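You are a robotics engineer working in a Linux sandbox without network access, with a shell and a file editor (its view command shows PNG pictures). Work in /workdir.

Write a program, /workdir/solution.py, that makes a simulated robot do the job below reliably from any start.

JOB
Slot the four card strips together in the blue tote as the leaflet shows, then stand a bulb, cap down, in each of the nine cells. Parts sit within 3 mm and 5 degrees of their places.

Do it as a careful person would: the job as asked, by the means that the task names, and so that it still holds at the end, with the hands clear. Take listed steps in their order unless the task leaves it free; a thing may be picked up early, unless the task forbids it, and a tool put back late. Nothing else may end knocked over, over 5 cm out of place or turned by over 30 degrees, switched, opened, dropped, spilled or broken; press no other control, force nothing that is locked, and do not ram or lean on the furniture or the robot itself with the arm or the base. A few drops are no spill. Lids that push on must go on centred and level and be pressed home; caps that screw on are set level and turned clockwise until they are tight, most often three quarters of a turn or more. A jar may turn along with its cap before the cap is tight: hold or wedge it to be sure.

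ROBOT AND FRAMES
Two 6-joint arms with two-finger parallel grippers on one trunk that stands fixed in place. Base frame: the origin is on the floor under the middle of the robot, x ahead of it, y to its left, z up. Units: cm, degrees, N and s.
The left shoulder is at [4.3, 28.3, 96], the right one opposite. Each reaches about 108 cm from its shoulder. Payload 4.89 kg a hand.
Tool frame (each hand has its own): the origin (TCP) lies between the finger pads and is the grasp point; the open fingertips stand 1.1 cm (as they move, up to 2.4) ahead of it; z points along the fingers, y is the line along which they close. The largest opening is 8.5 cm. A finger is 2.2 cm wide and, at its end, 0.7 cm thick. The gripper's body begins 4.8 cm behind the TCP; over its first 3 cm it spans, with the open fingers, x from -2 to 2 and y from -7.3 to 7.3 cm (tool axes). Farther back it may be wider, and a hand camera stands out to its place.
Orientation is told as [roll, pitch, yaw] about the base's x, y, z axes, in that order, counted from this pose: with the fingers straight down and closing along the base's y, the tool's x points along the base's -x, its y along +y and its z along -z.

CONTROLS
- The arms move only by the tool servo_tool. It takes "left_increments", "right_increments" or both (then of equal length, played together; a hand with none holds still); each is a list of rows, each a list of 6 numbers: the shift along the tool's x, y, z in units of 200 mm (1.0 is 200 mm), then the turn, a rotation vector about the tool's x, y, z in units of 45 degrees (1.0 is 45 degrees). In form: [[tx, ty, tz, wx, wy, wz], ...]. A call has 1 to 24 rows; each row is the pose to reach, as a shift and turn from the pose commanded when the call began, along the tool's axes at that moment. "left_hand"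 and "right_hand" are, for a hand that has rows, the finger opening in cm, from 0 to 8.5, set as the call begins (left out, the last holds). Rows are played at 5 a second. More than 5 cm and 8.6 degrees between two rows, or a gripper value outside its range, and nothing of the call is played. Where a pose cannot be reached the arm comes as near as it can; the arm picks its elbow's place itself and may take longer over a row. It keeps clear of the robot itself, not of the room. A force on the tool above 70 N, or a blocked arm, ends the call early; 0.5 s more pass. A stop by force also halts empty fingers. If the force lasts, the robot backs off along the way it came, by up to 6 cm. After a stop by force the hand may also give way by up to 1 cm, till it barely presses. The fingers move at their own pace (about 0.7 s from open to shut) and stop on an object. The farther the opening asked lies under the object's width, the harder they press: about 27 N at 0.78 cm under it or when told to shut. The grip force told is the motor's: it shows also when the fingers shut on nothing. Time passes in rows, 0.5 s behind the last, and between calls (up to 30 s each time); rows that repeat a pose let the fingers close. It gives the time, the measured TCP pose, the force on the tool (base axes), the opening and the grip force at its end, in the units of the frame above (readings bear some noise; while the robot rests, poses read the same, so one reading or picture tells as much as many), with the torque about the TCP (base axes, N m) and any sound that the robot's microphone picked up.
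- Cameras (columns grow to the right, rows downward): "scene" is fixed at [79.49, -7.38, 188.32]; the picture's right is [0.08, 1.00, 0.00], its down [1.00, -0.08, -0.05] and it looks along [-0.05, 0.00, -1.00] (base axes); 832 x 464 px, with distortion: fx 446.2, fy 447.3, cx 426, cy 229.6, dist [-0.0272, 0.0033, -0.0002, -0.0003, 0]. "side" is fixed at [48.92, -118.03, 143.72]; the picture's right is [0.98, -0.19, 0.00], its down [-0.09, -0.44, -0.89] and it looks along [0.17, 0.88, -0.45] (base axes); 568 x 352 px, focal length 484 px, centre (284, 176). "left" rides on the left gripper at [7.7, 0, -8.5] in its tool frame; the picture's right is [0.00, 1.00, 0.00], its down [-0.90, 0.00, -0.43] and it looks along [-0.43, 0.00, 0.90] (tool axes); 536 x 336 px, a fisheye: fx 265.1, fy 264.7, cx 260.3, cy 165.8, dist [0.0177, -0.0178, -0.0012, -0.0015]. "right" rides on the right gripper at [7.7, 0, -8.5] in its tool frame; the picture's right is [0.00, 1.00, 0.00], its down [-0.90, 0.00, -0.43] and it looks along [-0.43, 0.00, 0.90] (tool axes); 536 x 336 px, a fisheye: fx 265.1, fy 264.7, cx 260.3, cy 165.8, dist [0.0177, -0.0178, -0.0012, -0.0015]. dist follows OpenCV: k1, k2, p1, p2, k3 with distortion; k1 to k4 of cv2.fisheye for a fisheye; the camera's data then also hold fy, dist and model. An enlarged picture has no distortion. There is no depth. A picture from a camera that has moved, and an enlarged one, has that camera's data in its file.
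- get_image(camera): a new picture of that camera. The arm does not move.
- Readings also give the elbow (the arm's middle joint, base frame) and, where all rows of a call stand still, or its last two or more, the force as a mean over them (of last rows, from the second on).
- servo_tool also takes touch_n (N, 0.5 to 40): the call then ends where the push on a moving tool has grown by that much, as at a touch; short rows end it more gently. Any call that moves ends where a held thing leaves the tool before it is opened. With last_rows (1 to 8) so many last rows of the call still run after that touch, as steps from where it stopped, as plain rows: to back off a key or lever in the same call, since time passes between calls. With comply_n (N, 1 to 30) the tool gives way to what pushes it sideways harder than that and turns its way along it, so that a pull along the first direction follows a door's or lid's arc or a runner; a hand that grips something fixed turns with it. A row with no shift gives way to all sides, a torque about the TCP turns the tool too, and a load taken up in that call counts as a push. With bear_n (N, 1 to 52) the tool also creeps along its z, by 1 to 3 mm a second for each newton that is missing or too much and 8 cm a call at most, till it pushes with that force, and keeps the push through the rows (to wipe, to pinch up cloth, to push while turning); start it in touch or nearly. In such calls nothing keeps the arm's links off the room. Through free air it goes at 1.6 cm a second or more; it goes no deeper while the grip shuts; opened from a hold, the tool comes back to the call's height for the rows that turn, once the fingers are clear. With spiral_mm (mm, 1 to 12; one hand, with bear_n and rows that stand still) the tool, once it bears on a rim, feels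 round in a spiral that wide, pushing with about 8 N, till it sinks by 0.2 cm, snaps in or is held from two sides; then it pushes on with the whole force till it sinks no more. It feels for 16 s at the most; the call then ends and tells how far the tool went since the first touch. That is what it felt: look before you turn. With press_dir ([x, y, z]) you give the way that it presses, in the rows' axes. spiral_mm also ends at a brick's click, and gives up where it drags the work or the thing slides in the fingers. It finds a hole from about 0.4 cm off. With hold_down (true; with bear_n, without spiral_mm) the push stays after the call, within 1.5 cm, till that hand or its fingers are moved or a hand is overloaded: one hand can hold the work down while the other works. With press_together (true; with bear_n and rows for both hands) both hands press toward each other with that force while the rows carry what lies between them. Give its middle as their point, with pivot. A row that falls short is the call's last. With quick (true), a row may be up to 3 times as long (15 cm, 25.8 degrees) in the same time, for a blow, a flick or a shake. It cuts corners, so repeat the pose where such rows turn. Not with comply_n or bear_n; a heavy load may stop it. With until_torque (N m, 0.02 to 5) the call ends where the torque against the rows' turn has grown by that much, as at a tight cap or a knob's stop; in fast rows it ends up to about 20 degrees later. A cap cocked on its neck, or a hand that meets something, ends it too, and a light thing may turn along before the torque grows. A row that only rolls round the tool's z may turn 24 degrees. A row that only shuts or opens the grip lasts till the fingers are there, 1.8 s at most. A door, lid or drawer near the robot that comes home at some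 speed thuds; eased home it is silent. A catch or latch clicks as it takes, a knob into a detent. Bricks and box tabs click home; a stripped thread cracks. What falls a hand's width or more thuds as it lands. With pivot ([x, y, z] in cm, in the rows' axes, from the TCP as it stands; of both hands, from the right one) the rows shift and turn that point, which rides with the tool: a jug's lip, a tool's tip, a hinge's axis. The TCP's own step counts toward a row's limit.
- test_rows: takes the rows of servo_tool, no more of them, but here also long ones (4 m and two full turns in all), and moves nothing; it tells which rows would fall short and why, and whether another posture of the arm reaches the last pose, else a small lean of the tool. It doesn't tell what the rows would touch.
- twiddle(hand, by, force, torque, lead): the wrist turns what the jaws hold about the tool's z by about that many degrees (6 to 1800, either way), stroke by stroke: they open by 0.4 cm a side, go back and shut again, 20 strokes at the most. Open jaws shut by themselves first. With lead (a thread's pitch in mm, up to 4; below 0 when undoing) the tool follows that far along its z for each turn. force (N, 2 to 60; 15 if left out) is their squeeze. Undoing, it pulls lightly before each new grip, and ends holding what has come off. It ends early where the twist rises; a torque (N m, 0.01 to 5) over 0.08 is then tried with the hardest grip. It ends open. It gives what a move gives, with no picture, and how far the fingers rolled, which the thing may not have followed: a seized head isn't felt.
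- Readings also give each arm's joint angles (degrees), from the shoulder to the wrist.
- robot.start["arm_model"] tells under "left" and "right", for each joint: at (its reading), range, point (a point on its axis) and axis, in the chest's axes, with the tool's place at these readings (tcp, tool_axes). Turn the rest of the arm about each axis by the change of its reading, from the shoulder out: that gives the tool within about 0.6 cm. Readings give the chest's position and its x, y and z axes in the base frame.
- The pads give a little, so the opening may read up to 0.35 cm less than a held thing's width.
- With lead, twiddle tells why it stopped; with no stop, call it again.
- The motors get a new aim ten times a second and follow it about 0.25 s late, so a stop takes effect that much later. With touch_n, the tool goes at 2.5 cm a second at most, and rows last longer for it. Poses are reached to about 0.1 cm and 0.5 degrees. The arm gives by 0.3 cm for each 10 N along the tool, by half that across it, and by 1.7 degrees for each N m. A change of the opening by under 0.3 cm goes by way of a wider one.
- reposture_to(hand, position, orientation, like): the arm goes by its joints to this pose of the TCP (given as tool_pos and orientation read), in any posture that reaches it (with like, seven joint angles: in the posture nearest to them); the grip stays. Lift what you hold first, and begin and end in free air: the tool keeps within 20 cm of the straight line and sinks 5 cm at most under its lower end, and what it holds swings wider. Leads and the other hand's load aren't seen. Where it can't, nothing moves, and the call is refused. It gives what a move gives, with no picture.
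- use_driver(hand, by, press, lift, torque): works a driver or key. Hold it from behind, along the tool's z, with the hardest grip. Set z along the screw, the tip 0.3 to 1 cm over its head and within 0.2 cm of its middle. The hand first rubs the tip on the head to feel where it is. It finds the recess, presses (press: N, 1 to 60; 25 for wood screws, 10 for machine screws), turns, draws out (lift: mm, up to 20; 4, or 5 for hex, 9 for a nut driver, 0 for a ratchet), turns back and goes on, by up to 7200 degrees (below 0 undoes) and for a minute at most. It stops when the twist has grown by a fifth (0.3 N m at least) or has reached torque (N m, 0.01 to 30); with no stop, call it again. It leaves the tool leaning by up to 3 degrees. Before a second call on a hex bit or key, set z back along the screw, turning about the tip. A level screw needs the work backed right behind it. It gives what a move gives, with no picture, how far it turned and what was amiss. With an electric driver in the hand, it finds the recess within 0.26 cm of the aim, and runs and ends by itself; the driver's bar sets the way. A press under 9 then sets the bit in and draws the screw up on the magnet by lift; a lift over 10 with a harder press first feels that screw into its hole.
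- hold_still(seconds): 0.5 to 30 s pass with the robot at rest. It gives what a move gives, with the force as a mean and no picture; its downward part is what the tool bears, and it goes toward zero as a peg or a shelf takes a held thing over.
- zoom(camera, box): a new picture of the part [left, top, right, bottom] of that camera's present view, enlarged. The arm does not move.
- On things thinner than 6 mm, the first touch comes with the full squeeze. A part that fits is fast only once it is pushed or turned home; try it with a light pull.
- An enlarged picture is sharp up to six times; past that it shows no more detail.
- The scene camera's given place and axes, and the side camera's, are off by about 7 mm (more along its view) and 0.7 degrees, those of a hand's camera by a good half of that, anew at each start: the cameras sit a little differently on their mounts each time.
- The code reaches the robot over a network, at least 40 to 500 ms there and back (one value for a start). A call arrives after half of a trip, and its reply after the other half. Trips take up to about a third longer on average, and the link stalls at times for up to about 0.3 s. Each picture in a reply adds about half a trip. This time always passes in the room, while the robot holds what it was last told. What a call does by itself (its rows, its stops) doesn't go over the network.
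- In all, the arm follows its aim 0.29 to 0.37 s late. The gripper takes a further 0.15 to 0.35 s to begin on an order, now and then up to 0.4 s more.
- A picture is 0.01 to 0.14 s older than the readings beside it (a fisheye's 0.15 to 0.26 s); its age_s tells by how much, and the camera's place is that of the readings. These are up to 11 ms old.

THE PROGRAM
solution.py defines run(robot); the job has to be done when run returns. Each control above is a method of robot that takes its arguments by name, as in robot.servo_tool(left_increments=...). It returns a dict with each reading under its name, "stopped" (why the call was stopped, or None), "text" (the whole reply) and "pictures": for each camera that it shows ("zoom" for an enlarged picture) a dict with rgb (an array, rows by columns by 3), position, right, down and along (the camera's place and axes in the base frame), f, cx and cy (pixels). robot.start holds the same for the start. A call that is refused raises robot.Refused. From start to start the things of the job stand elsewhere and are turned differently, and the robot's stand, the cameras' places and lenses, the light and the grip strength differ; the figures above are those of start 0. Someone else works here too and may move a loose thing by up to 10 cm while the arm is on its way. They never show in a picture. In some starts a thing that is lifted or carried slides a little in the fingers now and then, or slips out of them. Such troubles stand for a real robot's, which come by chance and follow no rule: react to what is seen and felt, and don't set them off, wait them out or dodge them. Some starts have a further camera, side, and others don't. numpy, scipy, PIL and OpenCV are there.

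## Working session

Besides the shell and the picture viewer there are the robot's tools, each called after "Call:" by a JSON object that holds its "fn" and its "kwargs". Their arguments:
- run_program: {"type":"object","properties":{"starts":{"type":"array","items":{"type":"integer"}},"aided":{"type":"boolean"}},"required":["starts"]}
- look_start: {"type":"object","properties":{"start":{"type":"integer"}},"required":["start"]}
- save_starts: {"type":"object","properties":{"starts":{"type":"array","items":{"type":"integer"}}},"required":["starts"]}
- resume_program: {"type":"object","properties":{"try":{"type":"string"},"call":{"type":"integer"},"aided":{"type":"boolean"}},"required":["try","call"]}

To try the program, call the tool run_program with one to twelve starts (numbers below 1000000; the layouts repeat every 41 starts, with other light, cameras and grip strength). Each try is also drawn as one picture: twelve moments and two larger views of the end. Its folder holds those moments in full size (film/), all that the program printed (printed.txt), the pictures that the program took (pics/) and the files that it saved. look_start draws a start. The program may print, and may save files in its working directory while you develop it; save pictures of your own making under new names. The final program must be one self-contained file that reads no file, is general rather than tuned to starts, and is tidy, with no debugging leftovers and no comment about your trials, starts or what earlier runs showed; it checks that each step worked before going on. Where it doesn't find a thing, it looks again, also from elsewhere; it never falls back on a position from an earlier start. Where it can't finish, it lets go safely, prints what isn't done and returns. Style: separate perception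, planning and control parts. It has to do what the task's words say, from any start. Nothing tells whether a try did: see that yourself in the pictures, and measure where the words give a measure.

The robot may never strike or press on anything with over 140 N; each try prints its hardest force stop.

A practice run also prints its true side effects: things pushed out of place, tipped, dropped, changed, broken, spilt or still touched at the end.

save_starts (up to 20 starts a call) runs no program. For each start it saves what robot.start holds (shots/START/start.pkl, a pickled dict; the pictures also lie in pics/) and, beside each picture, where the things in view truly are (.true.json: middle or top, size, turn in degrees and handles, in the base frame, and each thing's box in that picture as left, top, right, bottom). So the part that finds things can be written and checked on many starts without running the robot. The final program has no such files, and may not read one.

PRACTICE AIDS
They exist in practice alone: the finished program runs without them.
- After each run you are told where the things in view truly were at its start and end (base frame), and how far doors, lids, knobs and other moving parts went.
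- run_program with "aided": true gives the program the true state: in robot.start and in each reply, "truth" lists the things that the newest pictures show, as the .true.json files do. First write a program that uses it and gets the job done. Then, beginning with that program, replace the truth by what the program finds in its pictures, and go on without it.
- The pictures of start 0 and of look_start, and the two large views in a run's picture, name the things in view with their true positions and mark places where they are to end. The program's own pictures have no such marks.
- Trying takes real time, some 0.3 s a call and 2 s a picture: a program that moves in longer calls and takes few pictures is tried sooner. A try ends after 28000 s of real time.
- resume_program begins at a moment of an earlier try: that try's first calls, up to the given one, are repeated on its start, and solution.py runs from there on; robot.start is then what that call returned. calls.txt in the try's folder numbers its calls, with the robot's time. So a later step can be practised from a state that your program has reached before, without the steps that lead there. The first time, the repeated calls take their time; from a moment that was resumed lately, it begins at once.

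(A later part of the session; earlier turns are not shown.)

View /workdir/view/m0.png

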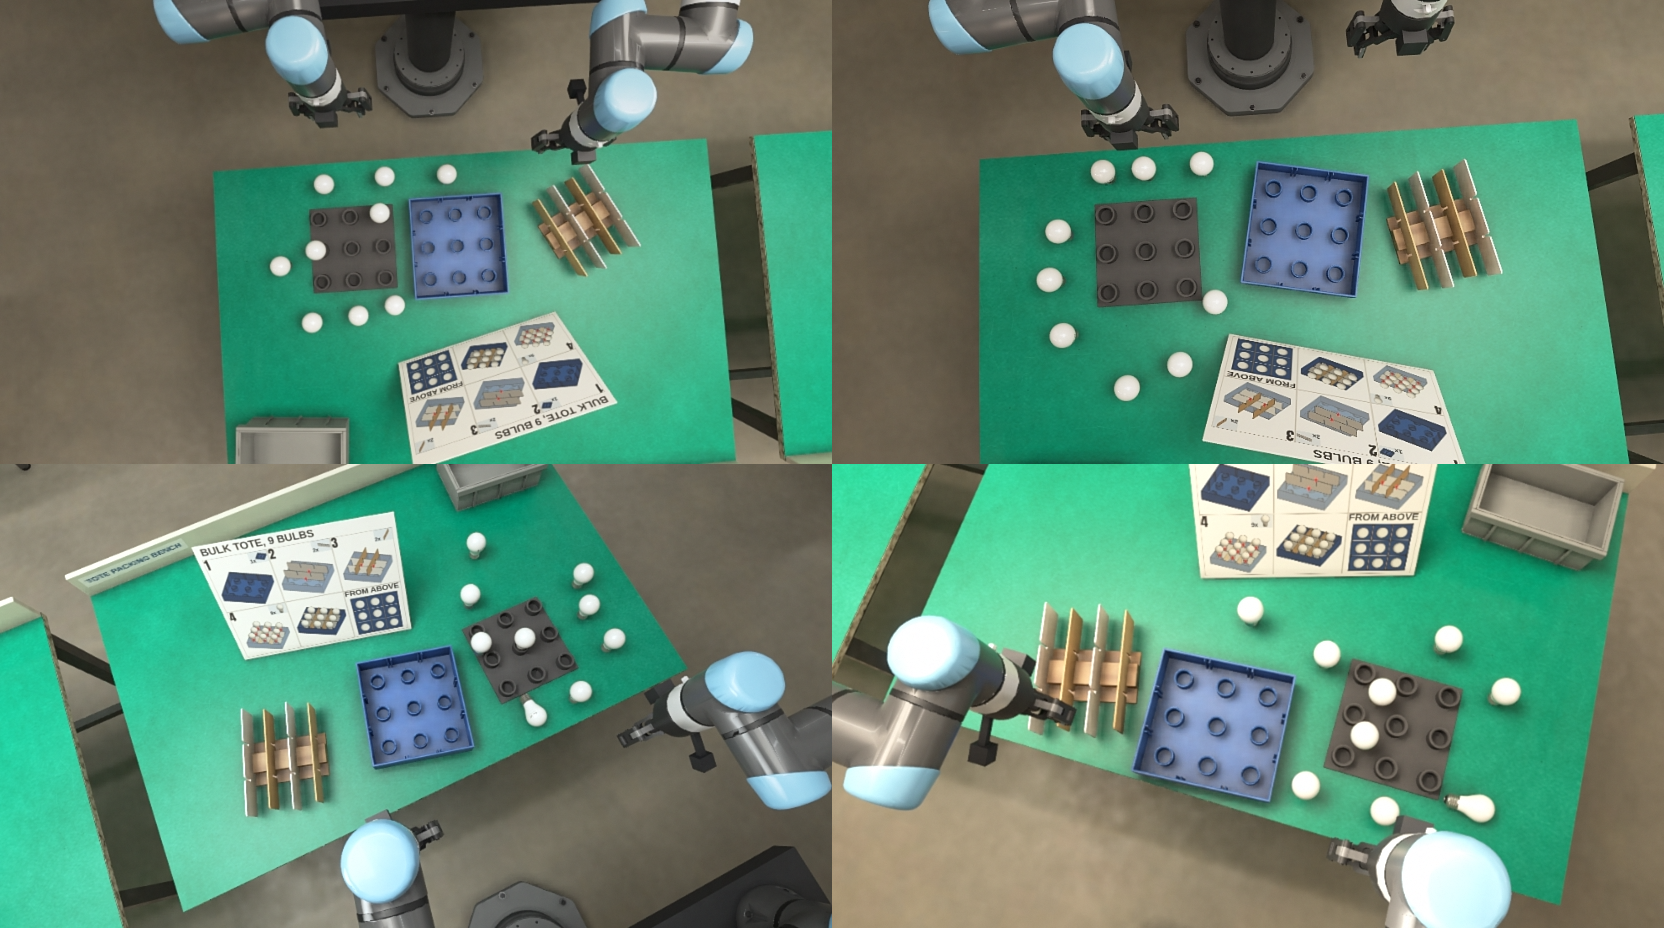

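View /workdir/view/m8.png

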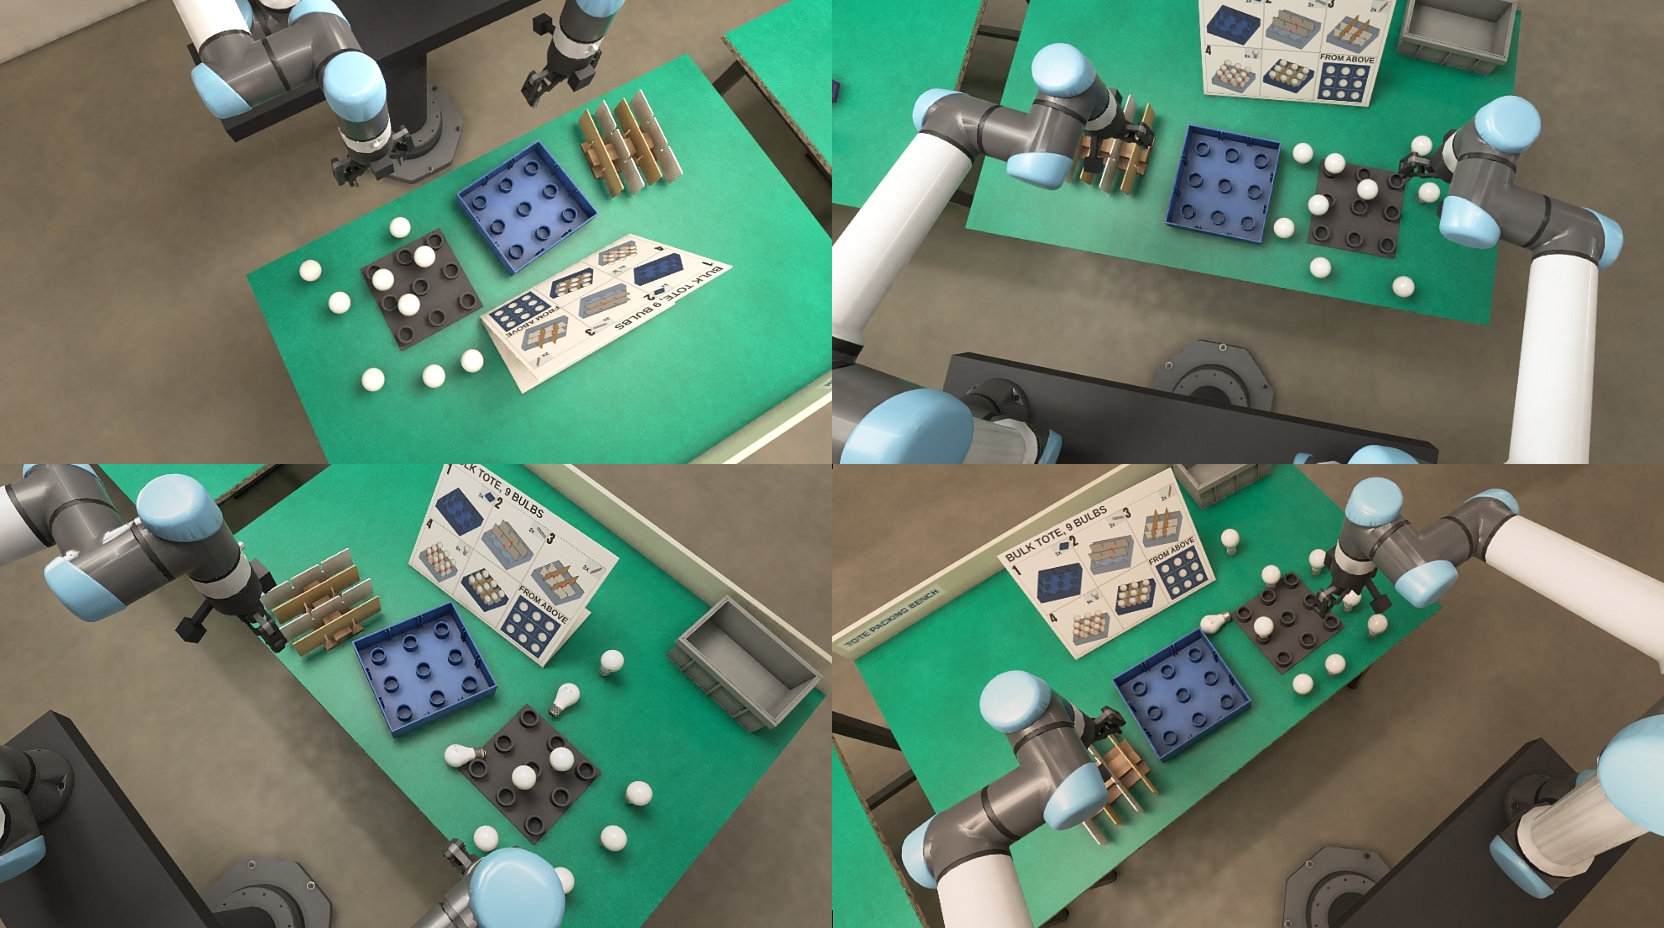

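Call:
{"fn": "save_starts", "kwargs": {"starts": [20,21,22,23,24,25,26,27,28,29,30,31,32,33,34,35,36,37,38,39]}}

```text
shots/20: start.pkl, pics/000_scene.true.json, pics/000_right.true.json, pics/000_left.true.json, pics/000_side.true.json
shots/21: start.pkl, pics/000_scene.true.json, pics/000_right.true.json, pics/000_left.true.json, pics/000_side.true.json
shots/22: start.pkl, pics/000_scene.true.json, pics/000_right.true.json, pics/000_left.true.json, pics/000_side.true.json
shots/23: start.pkl, pics/000_scene.true.json, pics/000_right.true.json, pics/000_left.true.json, pics/000_side.true.json
shots/24: start.pkl, pics/000_scene.true.json, pics/000_right.true.json, pics/000_left.true.json, pics/000_side.true.json
shots/25: start.pkl, pics/000_scene.true.json, pics/000_right.true.json, pics/000_left.true.json, pics/000_side.true.json
shots/26: start.pkl, pics/000_scene.true.json, pics/000_right.true.json, pics/000_left.true.json, pics/000_side.true.json
shots/27: start.pkl, pics/000_scene.true.json, pics/000_right.true.json, pics/000_left.true.json, pics/000_side.true.json
shots/28: start.pkl, pics/000_scene.true.json, pics/000_right.true.json, pics/000_left.true.json, pics/000_side.true.json
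shots/29: start.pkl, pics/000_scene.true.json, pics/000_right.true.json, pics/000_left.true.json, pics/000_side.true.json
shots/30: start.pkl, pics/000_scene.true.json, pics/000_right.true.json, pics/000_left.true.json, pics/000_side.true.json
shots/31: start.pkl, pics/000_scene.true.json, pics/000_right.true.json, pics/000_left.true.json, pics/000_side.true.json
shots/32: start.pkl, pics/000_scene.true.json, pics/000_right.true.json, pics/000_left.true.json, pics/000_side.true.json
shots/33: start.pkl, pics/000_scene.true.json, pics/000_right.true.json, pics/000_left.true.json, pics/000_side.true.json
shots/34: start.pkl, pics/000_scene.true.json, pics/000_right.true.json, pics/000_left.true.json, pics/000_side.true.json
shots/35: start.pkl, pics/000_scene.true.json, pics/000_right.true.json, pics/000_left.true.json, pics/000_side.true.json
shots/36: start.pkl, pics/000_scene.true.json, pics/000_right.true.json, pics/000_left.true.json, pics/000_side.true.json
shots/37: start.pkl, pics/000_scene.true.json, pics/000_right.true.json, pics/000_left.true.json, pics/000_side.true.json
shots/38: start.pkl, pics/000_scene.true.json, pics/000_right.true.json, pics/000_left.true.json, pics/000_side.true.json
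shots/39: start.pkl, pics/000_scene.true.json, pics/000_right.true.json, pics/000_left.true.json, pics/000_side.true.json
```

Call:
{"fn": "save_starts", "kwargs": {"starts": [40,41,42,43,44,45,46,47,48,49,50,51,52,53,54,55,56,57,58,59]}}

```text
shots/40: start.pkl, pics/000_scene.true.json, pics/000_right.true.json, pics/000_left.true.json, pics/000_side.true.json
shots/41: start.pkl, pics/000_scene.true.json, pics/000_right.true.json, pics/000_left.true.json, pics/000_side.true.json
shots/42: start.pkl, pics/000_scene.true.json, pics/000_right.true.json, pics/000_left.true.json, pics/000_side.true.json
shots/43: start.pkl, pics/000_scene.true.json, pics/000_right.true.json, pics/000_left.true.json, pics/000_side.true.json
shots/44: start.pkl, pics/000_scene.true.json, pics/000_right.true.json, pics/000_left.true.json, pics/000_side.true.json
shots/45: start.pkl, pics/000_scene.true.json, pics/000_right.true.json, pics/000_left.true.json, pics/000_side.true.json
shots/46: start.pkl, pics/000_scene.true.json, pics/000_right.true.json, pics/000_left.true.json, pics/000_side.true.json
shots/47: start.pkl, pics/000_scene.true.json, pics/000_right.true.json, pics/000_left.true.json, pics/000_side.true.json
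shots/48: start.pkl, pics/000_scene.true.json, pics/000_right.true.json, pics/000_left.true.json, pics/000_side.true.json
shots/49: start.pkl, pics/000_scene.true.json, pics/000_right.true.json, pics/000_left.true.json, pics/000_side.true.json
shots/50: start.pkl, pics/000_scene.true.json, pics/000_right.true.json, pics/000_left.true.json, pics/000_side.true.json
shots/51: start.pkl, pics/000_scene.true.json, pics/000_right.true.json, pics/000_left.true.json, pics/000_side.true.json
shots/52: start.pkl, pics/000_scene.true.json, pics/000_right.true.json, pics/000_left.true.json, pics/000_side.true.json
shots/53: start.pkl, pics/000_scene.true.json, pics/000_right.true.json, pics/000_left.true.json, pics/000_side.true.json
shots/54: start.pkl, pics/000_scene.true.json, pics/000_right.true.json, pics/000_left.true.json, pics/000_side.true.json
shots/55: start.pkl, pics/000_scene.true.json, pics/000_right.true.json, pics/000_left.true.json, pics/000_side.true.json
shots/56: start.pkl, pics/000_scene.true.json, pics/000_right.true.json, pics/000_left.true.json, pics/000_side.true.json
shots/57: start.pkl, pics/000_scene.true.json, pics/000_right.true.json, pics/000_left.true.json, pics/000_side.true.json
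shots/58: start.pkl, pics/000_scene.true.json, pics/000_right.true.json, pics/000_left.true.json, pics/000_side.true.json
shots/59: start.pkl, pics/000_scene.true.json, pics/000_right.true.json, pics/000_left.true.json, pics/000_side.true.json
```

```bash
cd /workdir; cat > summ.py <<'E'
import json,glob,pickle,sys
import numpy as np
def truth(s):
    out=[]
    for f in glob.glob(f'shots/{s}/pics/*.true.json'):
        for t in json.load(open(f))['things']:
            if not any(o['name']==t['name'] and o['centre']==t['centre'] for o in out): out.append(t)
    return out
if __name__=='__main__':
  for s in range(60):
    T=truth(s)
    st=pickle.load(open(f'shots/{s}/start.pkl','rb'))
    tote=[t for t in T if 'tote' in t['name']][0]
    h=[t for t in T if 'strip' in t['name'] and 'holder' not in t['name']]
    B=[t for t in T if 'pearl' in t['name']]
    c=np.array([t['centre'] for t in B])
    print(s,'side' in st['pictures'],'tote',tote['centre'][:2],tote['yaw'],'strips',np.mean([t['centre'] for t in h],0).round(0)[:2],h[0]['yaw'],''.join(t['name'][0] for t in sorted(h,key=lambda t:t['centre'][1])),len(B),'x',c[:,0].min(),c[:,0].max(),'y',c[:,1].min(),c[:,1].max(),[ (t['centre'],t['yaw'],t['tilt']) for t in B if t['tilt']>1], set(t['name'] for t in T)-{'divider tote','white partition strip','brown partition strip','pearl bulb','strip holder','bulb carrier'})
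E
python3 summ.py
```

```text
0 True tote [78.7, 1.2] 180.0 strips [75. 33.] 28.0 bwbw 9 x 60.6 94.8 y -42.5 -0.6 [] set()
1 True tote [75.6, 7.3] -11.0 strips [77. 35.] 11.0 bwbw 9 x 61.2 104.0 y -43.8 -11.6 [] set()
2 True tote [79.6, 4.8] -14.0 strips [81. 37.] -16.0 bwbw 9 x 65.6 110.7 y -47.2 -15.7 [([67.3, -20.2, 76.0], 96.0, 79)] set()
3 True tote [73.3, 1.1] 94.0 strips [76. 27.] 14.0 bwbw 9 x 66.7 99.7 y -47.2 0.9 [([72.2, -46.3, 76.0], 6.0, 79)] set()
4 True tote [79.6, 15.3] 0.0 strips [82. 46.] 13.0 bwbw 9 x 60.0 97.7 y -36.5 -2.6 [] set()
5 True tote [74.7, -4.8] -90.0 strips [68. 21.] 11.0 bwbw 9 x 55.6 93.3 y -56.3 -6.9 [] set()
6 True tote [79.0, -4.6] -7.0 strips [86. 23.] -11.0 bwbw 9 x 64.6 99.2 y -53.8 -27.5 [] set()
7 True tote [78.6, 10.7] -163.0 strips [78. 39.] 2.0 bwbw 9 x 60.7 102.0 y -37.8 -4.4 [([86.4, -4.4, 76.0], 9.0, 79)] set()
8 True tote [67.5, 0.6] 96.0 strips [66. 31.] -10.0 bwbw 9 x 58.2 92.4 y -51.0 -26.9 [] set()
9 True tote [66.7, 2.5] -1.0 strips [72. 32.] -5.0 bwbw 9 x 50.0 83.8 y -45.5 -13.4 [] set()
10 True tote [81.9, 6.8] -20.0 strips [76. 35.] -11.0 bwbw 9 x 65.0 111.6 y -45.5 -13.5 [([98.8, -20.0, 76.0], -89.0, 78), ([74.6, -13.5, 76.3], 56.0, 85)] set()
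11 True tote [77.4, 2.8] -95.0 strips [72. 29.] 3.0 bwbw 9 x 59.4 103.3 y -46.1 -15.5 [([88.1, -15.5, 76.0], -4.0, 79)] set()
12 True tote [80.7, 0.2] -74.0 strips [76. 31.] -23.0 bwbw 9 x 60.7 101.5 y -47.1 -6.5 [] set()
13 True tote [69.2, 8.4] -1.0 strips [67. 32.] 9.0 bwbw 9 x 55.7 94.8 y -44.9 9.1 [] set()
14 True tote [65.1, 7.8] -1.0 strips [60. 41.] -15.0 bwbw 9 x 50.4 86.0 y -39.6 -10.5 [([83.9, -20.5, 76.0], 90.0, 78)] set()
15 True tote [67.2, 1.2] -90.0 strips [67. 29.] 9.0 bwbw 9 x 51.5 90.9 y -49.8 -17.5 [([84.0, -30.3, 76.0], -102.0, 79)] set()
16 True tote [74.2, 0.7] -92.0 strips [73. 31.] 18.0 bwbw 9 x 54.8 100.1 y -48.3 -10.4 [] set()
17 True tote [75.1, 13.5] -172.0 strips [80. 46.] 8.0 bwbw 9 x 53.5 96.4 y -34.9 10.0 [] set()
18 True tote [75.8, -0.7] -99.0 strips [85. 30.] -5.0 bwbw 9 x 56.2 88.3 y -50.8 -8.1 [([88.0, -19.9, 76.0], -11.0, 79)] set()
19 True tote [71.5, 13.5] -81.0 strips [63. 41.] 3.0 bwbw 9 x 50.8 89.5 y -35.5 -1.0 [] set()
20 True tote [80.7, -0.2] 87.0 strips [83. 24.] -2.0 bwbw 9 x 65.3 101.0 y -51.2 -16.4 [([72.5, -16.4, 77.0], -77.0, 70)] set()
21 True tote [87.1, -1.2] -11.0 strips [86. 29.] -14.0 bwbw 9 x 71.1 109.0 y -49.0 -20.7 [] set()
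22 True tote [74.9, 11.3] 177.0 strips [82. 42.] -23.0 bwbw 9 x 65.9 98.9 y -41.9 -5.4 [] set()
23 True tote [74.4, 4.7] 96.0 strips [70. 30.] -8.0 bwbw 9 x 55.6 89.4 y -44.1 9.4 [([74.0, -13.1, 76.2], -59.0, 84)] set()
24 True tote [88.5, 11.1] -78.0 strips [81. 41.] 0.0 bwbw 9 x 68.4 106.1 y -45.4 -2.7 [([85.2, -45.4, 76.0], -14.0, 78), ([87.3, -8.6, 76.3], -57.0, 85), ([77.9, -36.6, 76.0], -9.0, 79)] set()
25 True tote [68.9, 1.2] 95.0 strips [68. 28.] -20.0 bwbw 9 x 50.8 85.8 y -46.4 -8.2 [([81.4, -17.5, 76.2], -53.0, 84)] set()
26 True tote [86.4, 15.7] -83.0 strips [86. 44.] 10.0 bwbw 9 x 65.4 108.1 y -32.8 17.1 [([71.8, -32.8, 76.0], -44.0, 78)] set()
27 True tote [81.3, 3.5] 1.0 strips [77. 27.] 16.0 bwbw 9 x 64.5 103.1 y -47.7 -23.4 [([65.2, -24.8, 76.0], -94.0, 78), ([65.8, -32.9, 76.0], 87.0, 78)] set()
28 True tote [65.6, 8.9] -81.0 strips [69. 42.] -10.0 bwbw 9 x 55.2 91.4 y -41.1 -2.7 [] set()
29 True tote [87.5, 12.7] 84.0 strips [82. 39.] 1.0 bwbw 9 x 65.7 106.3 y -38.7 9.1 [] set()
30 True tote [74.0, 15.2] -178.0 strips [68. 44.] -7.0 bwbw 9 x 55.1 89.5 y -35.4 17.7 [] set()
31 True tote [83.6, -0.6] -87.0 strips [93. 31.] -35.0 bwbw 9 x 65.5 105.6 y -47.2 -10.3 [([82.3, -47.2, 76.0], 169.0, 78)] set()
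32 True tote [66.3, -5.5] -119.0 strips [78. 23.] 8.0 bwbw 9 x 56.8 91.9 y -57.2 -13.9 [([88.9, -30.8, 76.0], -56.0, 78), ([56.8, -33.2, 76.0], 82.0, 79)] set()
33 True tote [84.8, 2.5] -82.0 strips [86. 37.] 31.0 bwbw 9 x 66.2 110.9 y -48.8 -11.2 [] set()
34 True tote [80.9, -2.8] -173.0 strips [86. 26.] 8.0 bwbw 9 x 66.7 101.7 y -56.5 -20.2 [([84.9, -20.2, 76.0], -175.0, 79), ([98.9, -33.3, 76.0], 84.0, 78)] set()
35 True tote [78.7, 6.6] -104.0 strips [74. 37.] -27.0 bwbw 9 x 60.5 104.7 y -45.2 -11.2 [([76.9, -11.2, 76.2], -138.0, 83)] set()
36 True tote [74.4, 5.1] -85.0 strips [72. 34.] -32.0 bwbw 9 x 55.4 89.0 y -44.4 11.9 [([88.9, -26.3, 76.0], -90.0, 78), ([89.0, -17.7, 76.0], 50.0, 78), ([56.2, -33.5, 76.0], 100.0, 78)] set()
37 True tote [72.9, 17.7] -89.0 strips [75. 45.] -8.0 bwbw 9 x 56.0 84.6 y -35.0 5.9 [] set()
38 True tote [81.4, 9.9] -100.0 strips [82. 37.] 21.0 bwbw 9 x 60.3 97.7 y -39.4 10.5 [([78.8, -6.8, 76.0], -43.0, 79)] set()
39 True tote [80.2, 0.7] -102.0 strips [72. 29.] -28.0 bwbw 9 x 60.6 97.9 y -52.8 -15.8 [([83.7, -15.8, 76.0], -140.0, 79)] set()
40 True tote [75.0, 0.9] -109.0 strips [69. 30.] 2.0 bwbw 9 x 54.6 94.9 y -51.7 3.0 [] set()
41 True tote [78.7, 1.2] 180.0 strips [75. 33.] 28.0 bwbw 9 x 60.6 94.8 y -42.5 -0.6 [] set()
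42 True tote [75.6, 7.3] -11.0 strips [77. 35.] 11.0 bwbw 9 x 61.2 104.0 y -43.8 -11.6 [] set()
43 True tote [79.6, 4.8] -14.0 strips [81. 37.] -17.0 bwbw 9 x 65.6 110.7 y -47.3 -15.7 [([67.3, -20.2, 76.0], 96.0, 79)] set()
44 True tote [73.3, 1.1] 94.0 strips [76. 27.] 14.0 bwbw 9 x 66.7 99.7 y -47.2 0.9 [([72.2, -46.3, 76.0], 6.0, 79)] set()
45 True tote [79.6, 15.3] 0.0 strips [82. 46.] 13.0 bwbw 9 x 60.0 97.7 y -36.5 -2.6 [] set()
46 True tote [74.7, -4.8] -90.0 strips [68. 21.] 11.0 bwbw 9 x 55.6 93.3 y -56.3 -6.9 [] set()
47 True tote [79.0, -4.6] -7.0 strips [86. 23.] -11.0 bwbw 9 x 64.6 99.2 y -53.8 -27.5 [] set()
48 True tote [78.6, 10.7] -163.0 strips [78. 39.] 2.0 bwbw 9 x 60.7 102.0 y -37.8 -4.4 [([86.4, -4.4, 76.0], 9.0, 79)] set()
49 True tote [67.5, 0.6] 96.0 strips [66. 31.] -10.0 bwbw 9 x 58.2 92.4 y -51.0 -26.9 [] set()
50 True tote [66.7, 2.5] -1.0 strips [72. 32.] -5.0 bwbw 9 x 50.0 83.8 y -45.5 -13.4 [] set()
51 True tote [81.9, 6.8] -20.0 strips [76. 35.] -11.0 bwbw 9 x 65.0 111.6 y -45.5 -13.5 [([98.8, -20.0, 76.0], -89.0, 78), ([74.6, -13.5, 76.3], 56.0, 85)] set()
52 True tote [77.4, 2.8] -95.0 strips [72. 29.] 3.0 bwbw 9 x 59.4 103.3 y -46.1 -15.5 [([88.1, -15.5, 76.0], -4.0, 79)] set()
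53 True tote [80.7, 0.2] -74.0 strips [76. 31.] -23.0 bwbw 9 x 60.7 101.5 y -47.1 -6.5 [] set()
54 True tote [69.2, 8.4] -1.0 strips [67. 32.] 9.0 bwbw 9 x 55.7 94.8 y -44.9 9.1 [] set()
55 True tote [65.1, 7.8] -1.0 strips [60. 41.] -15.0 bwbw 9 x 50.4 86.0 y -39.6 -10.5 [([83.9, -20.5, 76.0], 90.0, 78)] set()
56 True tote [67.2, 1.2] -90.0 strips [67. 29.] 9.0 bwbw 9 x 51.5 90.9 y -49.8 -17.5 [([84.0, -30.3, 76.0], -102.0, 79)] set()
57 True tote [74.2, 0.7] -92.0 strips [73. 31.] 18.0 bwbw 9 x 54.8 100.1 y -48.3 -10.4 [] set()
58 True tote [75.1, 13.5] -172.0 strips [80. 46.] 8.0 bwbw 9 x 53.5 96.4 y -34.9 10.0 [] set()
59 True tote [75.8, -0.7] -99.0 strips [85. 30.] -5.0 bwbw 9 x 56.2 88.3 y -50.7 -8.1 [([88.0, -19.9, 76.0], -11.0, 79)] set()
```

```bash
cd /workdir; mkdir -p dev; cat > dev/base.py <<'E'
import numpy as np, cv2, pickle, time
from scipy.spatial.transform import Rotation as Rot
R0=np.diag([-1.,1.,-1.])
def rpy2R(o): return Rot.from_euler('xyz',o,degrees=True).as_matrix()@R0
def R2rpy(R): return Rot.from_matrix(R@R0).as_euler('xyz',degrees=True)
def project(pic,P):
    P=np.atleast_2d(np.asarray(P,float))-pic['position']
    x,y,z=P@pic['right'],P@pic['down'],P@pic['along']
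    m=pic.get('model'); d=pic.get('dist')
    if m=='fisheye':
        r=np.hypot(x,y); th=np.arctan2(r,z); t2=th*th
        s=th*(1+t2*(d[0]+t2*(d[1]+t2*(d[2]+t2*d[3]))))/np.maximum(r,1e-9)
        u,v=x*s,y*s
    else:
        u,v=x/z,y/z
        if d is not None:
            r2=u*u+v*v; k=1+r2*(d[0]+r2*(d[1]+r2*d[4]))
            u,v=u*k+2*d[2]*u*v+d[3]*(r2+2*u*u),v*k+d[2]*(r2+2*v*v)+2*d[3]*u*v
    return np.c_[pic['cx']+pic['f']*u,pic['cy']+pic.get('fy',pic['f'])*v]
class Bot:
    def __init__(s,robot): s.r=robot; s.last=robot.start; s.n=0; s.log=[]
    def call(s,name,**k):
        r=getattr(s.r,name)(**k)
        if 'left_tool_pos' in r: s.last=r
        return r
    def pose(s,h): return np.array(s.last[h+'_tool_pos']),rpy2R(s.last[h+'_orientation'])
    def move(s,h,p,R=None,step=4.,grip=None,hold=0,**k):
        while True:
            p0,Ra=s.pose(h)
            if R is None: R=Ra
            d=Ra.T@(np.array(p)-p0); w=Rot.from_matrix(Ra.T@R).as_rotvec(degrees=True)
            n=int(max(1,np.ceil(np.linalg.norm(d)/step),np.ceil(np.linalg.norm(w)/8)))
            m=min(n,24-hold)
            rows=[list(np.r_[d*(i+1)/n/20,w*(i+1)/n/45]) for i in range(m)]
            rows+=[rows[-1]]*hold
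            a={h+'_increments':[[float(x) for x in r] for r in rows]}
            if grip is not None: a[h+'_hand']=grip
            r=s.call('servo_tool',**a,**k)
            if m==n or r['stopped']: return r
    def pic(s,cam,name=None,box=None):
        r=s.call('get_image',camera=cam) if box is None else s.call('zoom',camera=cam,box=[int(b) for b in box])
        p=r['pictures'][cam if box is None else 'zoom']
        if name: pickle.dump((p,{k:v for k,v in s.last.items() if k!='pictures'},r.get('truth')),open(name+'.pkl','wb'))
        return p
E
cat dev/base.py > solution.py; cat >> solution.py <<'E'
def run(robot):
    b=Bot(robot)
    print(robot.start.get('truth'))
    r=robot.zoom(camera='scene',box=[395,305,625,464]); print(r['text'], r.keys(), {k:(v if k!='rgb' else v.shape) for k,v in r['pictures']['zoom'].items()})
    b.pic('scene',box=[395,185,525,305])
    b.pic('scene',box=[520,155,660,285])
    b.pic('side',box=[340,70,490,215])
    b.pic('side',box=[225,110,375,230])
    t=time.time()
    r=b.move('left',[78,5,100],rpy2R([0,-45,10])); print(r['text'],r['pictures'].keys(),time.time()-t)
    b.pic('left')
    b.pic('left',box=[130,20,410,250])
    r=b.move('left',[80,1.2,96],rpy2R([0,25,0])); print(r['text'])
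    b.pic('left')
    r=b.move('left',[86.4,1.2,92],rpy2R([0,0,0])); print(r['text'])
    b.pic('left')
    r=b.move('left',[75,1.2,88],rpy2R([0,0,0])); print(r['text'])
    b.pic('left')
    b.pic('left',box=[168,140,368,270])
    r=b.move('left',[78,15,95],rpy2R([0,0,60])); print(r['text'])
    r=b.move('left',[83,18,87],rpy2R([0,0,118])); print(r['text'])
    b.pic('left')
    r=b.move('left',[75,33,95],rpy2R([0,0,28])); print(r['text'])
    b.pic('left')
    r=b.move('left',[75,33,95],rpy2R([0,0,-30])); print(r['text'])
    r=b.move('left',[67.5,47,88],rpy2R([0,0,-62])); print(r['text'])
    b.pic('left')
    r=b.move('right',[61.5,-30.8,88],rpy2R([0,0,0])); print(r['text'])
    b.pic('right')
    r=robot.hold_still(seconds=0.5); print(r['text'])
    r=robot.test_rows(right_increments=[[-2,0,0,0,0,0],[-2.5,0,0,0,0,0]]); print(r['text'], r.keys())
E
```

```text
(no output)
```

Call:
{"fn": "run_program", "kwargs": {"starts": [0], "aided": true}}

```text
start 0: the program ran to its end; ended at 26 s after 27 calls; force stops 0; side effects: none; picture: runs/004_start0/film.png
truly, at the start (base frame, cm): divider tote middle [78.7, 1.2, 76.8], turned 180.0 degrees; white partition strip middle [71.4, 39.6, 78.1], turned 28.0 degrees; brown partition strip middle [73.8, 35.2, 78.1], turned 28.0 degrees; white partition strip middle [76.2, 30.8, 78.1], turned 28.0 degrees; brown partition strip middle [78.5, 26.4, 78.1], turned 28.0 degrees; pearl bulb middle [91.9, -15.3, 78.4], turned -171.0 degrees; pearl bulb middle [93.8, -24.3, 78.4], turned -66.0 degrees; pearl bulb middle [77.4, -33.5, 79.0], turned 4.0 degrees; pearl bulb middle [61.0, -0.6, 78.4], turned 65.0 degrees; pearl bulb middle [61.5, -30.8, 78.4], turned -115.0 degrees; pearl bulb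 middle [94.8, -35.6, 78.4], turned 14.0 degrees; pearl bulb middle [69.5, -17.5, 79.0], turned 132.0 degrees; pearl bulb middle [60.6, -15.8, 78.4], turned 110.0 degrees; pearl bulb middle [80.7, -42.5, 78.4], turned -2.0 degrees; strip holder middle [75.0, 33.0, 75.3], turned -62.0 degrees; bulb carrier middle [77.5, -25.5, 75.4], turned -90.0 degrees
truly, at the end (base frame, cm): divider tote middle [78.7, 1.2, 76.8], turned 180.0 degrees; white partition strip middle [71.4, 39.6, 78.1], turned 28.0 degrees; brown partition strip middle [73.8, 35.2, 78.1], turned 28.0 degrees; white partition strip middle [76.2, 30.8, 78.1], turned 28.0 degrees; brown partition strip middle [78.5, 26.4, 78.1], turned 28.0 degrees; pearl bulb middle [91.9, -15.3, 78.4], turned -171.0 degrees; pearl bulb middle [93.8, -24.3, 78.4], turned -66.0 degrees; pearl bulb middle [77.4, -33.5, 79.0], turned 4.0 degrees; pearl bulb middle [61.0, -0.6, 78.4], turned 65.0 degrees; pearl bulb middle [61.5, -30.8, 78.4], turned -115.0 degrees; pearl bulb middle [94.8, -35.6, 78.4], turned 14.0 degrees; pearl bulb middle [69.5, -17.5, 79.0], turned 132.0 degrees; pearl bulb middle [60.6, -15.8, 78.4], turned 110.0 degrees; pearl bulb middle [80.7, -42.5, 78.4], turned -2.0 degrees; strip holder middle [75.0, 33.0, 75.3], turned -62.0 degrees; bulb carrier middle [77.5, -25.5, 75.4], turned -90.0 degrees
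-0.2, -0.5, -62.1]
left_contact_force: [0.0, 0.2, 0.2]
left_torque: [0.01, 0.03, -0.03]
left_gripper_width: 8.54
left_finger_force: 0.0
left_joint angles: [-17.3, 25.3, 0.0, 99.5, 124.7, 89.5, -79.4]
left_elbow: [23.41, 46.63, 134.47]
right_tool_pos: [51.32, -22.57, 102.89]
right_orientation: [0.0, 0.0, 0.0]
right_contact_force: [0.7, -1.1, 0.4]
right_torque: [0.04, 0.02, -0.02]
right_gripper_width: 8.53
right_finger_force: 0.1
right_joint angles: [7.4, -0.1, 0.0, 107.0, 106.9, 90.0, 7.5]
right_elbow: [5.74, -41.27, 138.5]
left joints allow a turn about the tool's z of: [90.0, -250.0]
chest position: [-0.02, -0.02, 96.0]
chest axes: [[1.0, 0.0001, 0.0001], [-0.0001, 1.0, 0.0001], [-0.0001, -0.0001, 1.0]]
t: 24.3
left_tool_pos: [67.6, 46.93, 87.85]
left_orientation: [-0.2, -0.4, -61.9]
left_contact_force: [0.3, 0.0, 0.2]
left_torque: [-0.01, 0.03, -0.01]
left_gripper_width: 8.54
left_finger_force: 0.0
left_joint angles: [-17.2, 25.3, 0.0, 99.5, 124.6, 89.6, -79.2]
left_elbow: [23.41, 46.63, 134.47]
right_tool_pos: [61.71, -30.97, 88.01]
right_orientation: [0.1, 0.2, 0.0]
right_contact_force: [0.5, 0.3, 1.1]
right_torque: [-0.01, 0.01, 0.03]
right_gripper_width: 8.53
right_finger_force: 0.1
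right_joint angles: [-2.5, 19.4, 0.0, 108.0, 127.3, 89.9, -2.5]
right_elbow: [19.96, -41.7, 135.96]
right joints allow a turn about the tool's z of: [170.0, -170.0]
chest position: [-0.01, -0.0, 96.0]
chest axes: [[1.0, 0.0, 0.0], [0.0, 1.0, -0.0001], [0.0, 0.0001, 1.0]]
t: 25.7
left_tool_pos: [67.61, 46.92, 87.84]
left_orientation: [-0.2, -0.4, -61.9]
left_contact_force: [-0.4, 0.7, -0.3]
left_mean force: [-0.08, 0.1, -0.29]
left_torque: [0.0, -0.02, 0.01]
left_gripper_width: 8.54
left_finger_force: 0.0
left_joint angles: [-17.2, 25.3, 0.0, 99.5, 124.6, 89.6, -79.2]
left_elbow: [23.6, 46.64, 134.57]
right_tool_pos: [61.7, -30.96, 88.0]
right_orientation: [0.0, 0.0, 0.0]
right_contact_force: [0.0, -0.9, 0.1]
right_mean force: [-0.25, 0.13, 0.17]
right_torque: [0.0, 0.0, 0.0]
right_gripper_width: 8.53
right_finger_force: 0.0
right_joint angles: [-2.5, 19.3, 0.0, 108.2, 127.5, 90.0, -2.4]
right_elbow: [19.96, -41.7, 135.96]
chest position: [-0.01, -0.01, 96.0]
chest axes: [[1.0, 0.0, 0.0], [0.0, 1.0, 0.0], [0.0, 0.0, 1.0]]
right hand would fall short: row 1, 2 (row 1: joint 3 at its end (1 is at the shoulder); short by 5.0 cm and 0.0 degrees; no clear posture reaches the last pose from here) dict_keys(['stopped', 'text', 'right hand would fall short', 'truth', 'pictures'])
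```

```bash
cd /workdir; ls runs/004_start0 runs/004_start0/pics; cat runs/004_start0/calls.txt | cut -c1-200; head -c 5000 runs/004_start0/printed.txt | tail -c 2600
```

```text
runs/004_start0:
calls.txt
film
film.png
pics
printed.txt
solution.py

runs/004_start0/pics:
000_left.json
000_left.png
000_right.json
000_right.png
000_scene.json
000_scene.png
000_side.json
000_side.png
001_zoom.json
001_zoom.png
002_zoom.json
002_zoom.png
003_zoom.json
003_zoom.png
004_zoom.json
004_zoom.png
005_zoom.json
005_zoom.png
007_left.json
007_left.png
008_zoom.json
008_zoom.png
011_left.json
011_left.png
013_left.json
013_left.png
015_left.json
015_left.png
016_zoom.json
016_zoom.png
020_left.json
020_left.png
023_left.json
023_left.png
026_left.json
026_left.png
029_right.json
029_right.png
1 0.2 s zoom
2 0.4 s zoom
3 0.6 s zoom
4 0.9 s zoom
5 1.1 s zoom
6 3.3 s servo_tool
7 3.5 s get_image
8 3.7 s zoom
9 6.2 s servo_tool
10 6.3 s get_image
11 7.7 s servo_tool
12 7.9 s get_image
13 9.5 s servo_tool
14 9.6 s get_image
15 9.9 s zoom
16 12.3 s servo_tool
17 14.6 s servo_tool
18 14.7 s get_image
19 17.9 s servo_tool
20 18.1 s get_image
21 20.5 s servo_tool
22 22.2 s servo_tool
23 22.4 s get_image
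24 24.3 s servo_tool
25 24.4 s get_image
26 25.7 s hold_still
27 25.8 s test_rows
  ]), 'down': array([ 0.9959, -0.077 , -0.0478]), 'along': array([-0.0476,  0.0037, -0.9989]), 'f': 1271.8, 'cx': 173.0, 'cy': -214.7, 'age_s': 0.112, 'rgb': (461, 832, 3)}
t: 3.3
left_tool_pos: [77.85, 5.04, 99.96]
left_orientation: [0.3, -44.7, 9.8]
left_contact_force: [0.5, 0.3, -0.4]
left_torque: [-0.01, -0.01, 0.0]
left_gripper_width: 8.54
left_finger_force: 0.0
left_joint angles: [24.6, 36.0, 0.0, 83.8, 159.0, 113.7, 26.0]
left_elbow: [28.44, 30.98, 130.37]
right_tool_pos: [51.31, -22.59, 102.91]
right_orientation: [0.0, 0.0, 0.0]
right_contact_force: [-0.1, 0.4, -0.8]
right_torque: [0.0, -0.03, 0.01]
right_gripper_width: 8.53
right_finger_force: 0.0
right_joint angles: [7.4, -0.1, 0.0, 107.0, 106.9, 90.0, 7.5]
right_elbow: [5.74, -41.27, 138.5]
left joints allow a turn about the tool's z of: [200.0, -150.0]
chest position: [-0.01, -0.01, 96.0]
chest axes: [[1.0, -0.0001, 0.0], [0.0001, 1.0, 0.0], [0.0, 0.0, 1.0]] dict_keys([]) 1.0947563648223877
t: 6.2
left_tool_pos: [79.72, 1.87, 96.76]
left_orientation: [0.7, 11.2, 1.7]
left_contact_force: [-0.2, 0.5, -0.2]
left_torque: [-0.04, -0.02, 0.0]
left_gripper_width: 8.54
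left_finger_force: 0.0
left_joint angles: [18.5, 69.4, 0.0, 3.6, 62.3, 86.9, 19.8]
left_elbow: [43.67, 28.54, 110.76]
left hand out of reach, approached as far as the arm can: row 8 (row 8: joint 3 at its end (1 is at the shoulder); short by 0.5 cm and 6.0 degrees)
right_tool_pos: [51.35, -22.58, 102.89]
right_orientation: [0.0, 0.0, 0.0]
right_contact_force: [-0.5, -0.7, 0.5]
right_torque: [0.02, 0.01, -0.01]
right_gripper_width: 8.53
right_finger_force: 0.0
right_joint angles: [7.4, -0.1, 0.0, 107.0, 107.0, 90.0, 7.5]
right_elbow: [5.74, -41.27, 138.5]
left joints allow a turn about the tool's z of: [190.0, -150.0]
chest position: [0.01, -0.01, 96.0]
chest axes: [[1.0, 0.0, -0.0001], [0.0, 1.0, -0.0001], [0.0001, 0.0001, 1.0]]
t: 7.7
left_tool_pos: [86.26, 1.29, 91.85]
left_orientation: [-0.2, 0.4, 0.3]
left_contact_force: [0.8, 0.2, -0.2]
left_torque: [0.03, 0.01, 0.03]
left_gripper_width: 8.54
left_finger_force: 0.1
left_joint angles: [18.2, 73.6, 0.0, 4.4, 77.7, 89.7, 18.5]
left_elbow: [44.49, 28.83, 108.04]
right_tool_pos: [51.32, -22.57, 102.9]
right_orientation: [0.0, 0.0, 0.0]
right_contact_force: [0.5, 0.4, 0.6]
right_torque: [0.04, 0.01, 0.03]
right_gripper_width: 8.53
right_finger_force: 0.0
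right_joint angles: [7.4, -0.1, 0.0, 107.0, 106.9, 90.0, 7.5]
right_elbow: [5.74, -41.27, 138.5]
left joints allow a turn about the tool's z of: [190.0, -150.0]
chest position: [-0.01, -0.02, 96.0]
chest axes: [[1.0, 0.0, 0.0], [0.0, 1.
```

View /workdir/runs/004_start0/pics/008_zoom.png

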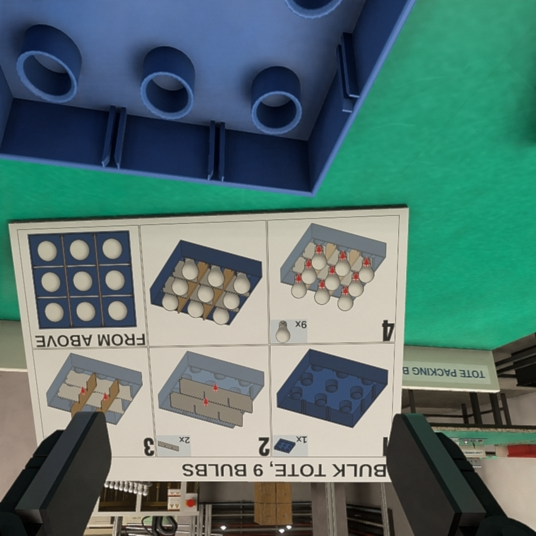

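View /workdir/runs/004_start0/pics/002_zoom.png

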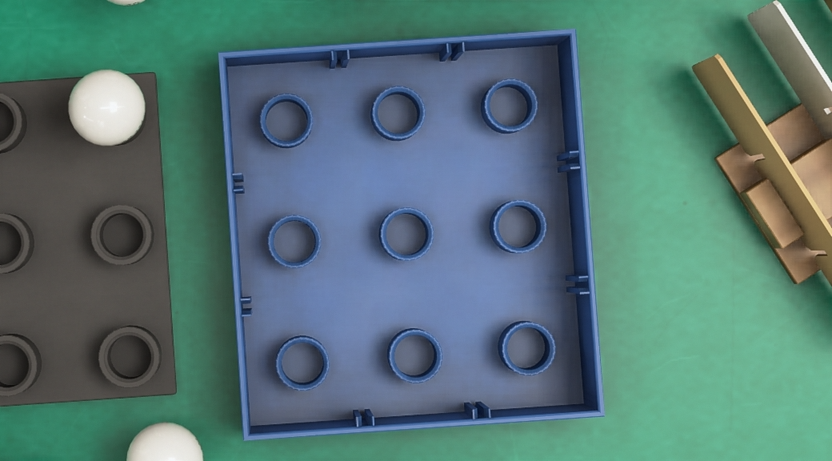

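View /workdir/runs/004_start0/pics/003_zoom.png

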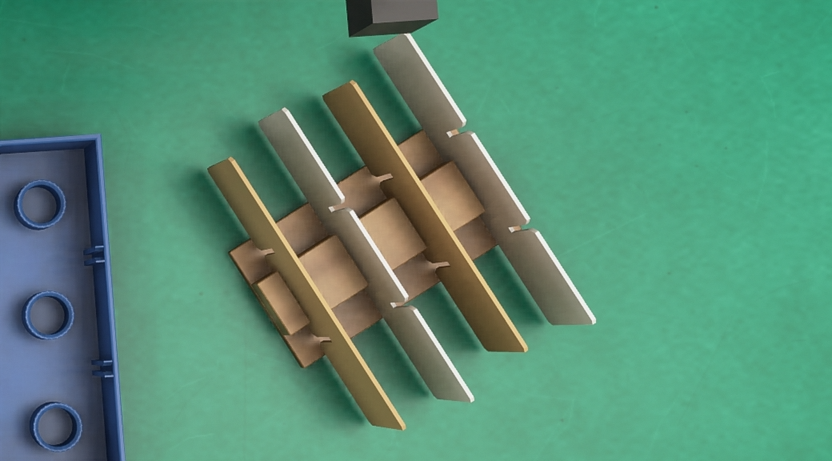

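```bash
cd /workdir; cat > dev/mont.py <<'E'
import cv2,sys,numpy as np
def mont(files,out,cols=3,w=None):
    ims=[cv2.imread(f) if isinstance(f,str) else f for f in files]
    if w is None: w=ims[0].shape[1]
    ims=[cv2.resize(i,(w,int(i.shape[0]*w/i.shape[1])),interpolation=cv2.INTER_CUBIC if w>i.shape[1] else cv2.INTER_AREA) for i in ims]
    for i,f in zip(ims,files):
        if isinstance(f,str): cv2.putText(i,f.split('/')[-1][:-4],(3,12),0,0.4,(0,255,255),1)
    rows=[]
    for k in range(0,len(ims),cols):
        r=ims[k:k+cols]; h=max(i.shape[0] for i in r)
        r=[np.pad(i,((0,h-i.shape[0]),(0,0),(0,0))) for i in r]+[np.zeros((h,w,3),np.uint8)]*(cols-len(r))
        rows.append(np.hstack(r))
    cv2.imwrite(out,np.vstack(rows))
if __name__=='__main__':
    mont(sys.argv[4:],sys.argv[1],int(sys.argv[2]),int(sys.argv[3]))
E
P=runs/004_start0/pics; python3 dev/mont.py view/a.png 2 800 $P/011_left.png $P/013_left.png $P/015_left.png $P/020_left.png $P/023_left.png $P/026_left.png $P/029_right.png $P/016_zoom.png; cat $P/016_zoom.json $P/008_zoom.json
```

```text
{"position": [67.39, 1.22, 96.63], "right": [0.0024, 1.0, 0.0055], "down": [0.9017, -0.0045, 0.4324], "along": [0.4324, 0.0039, -0.9017], "f": 640.6, "cx": 244.9, "cy": 160.1, "age_s": 0.236}{"position": [66.59, 3.13, 100.47], "right": [-0.1736, 0.9848, 0.0028], "down": [0.3305, 0.0556, 0.9421], "along": [0.9278, 0.1644, -0.3351], "f": 406.5, "cx": 244.5, "cy": 334.8, "age_s": 0.236}
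```

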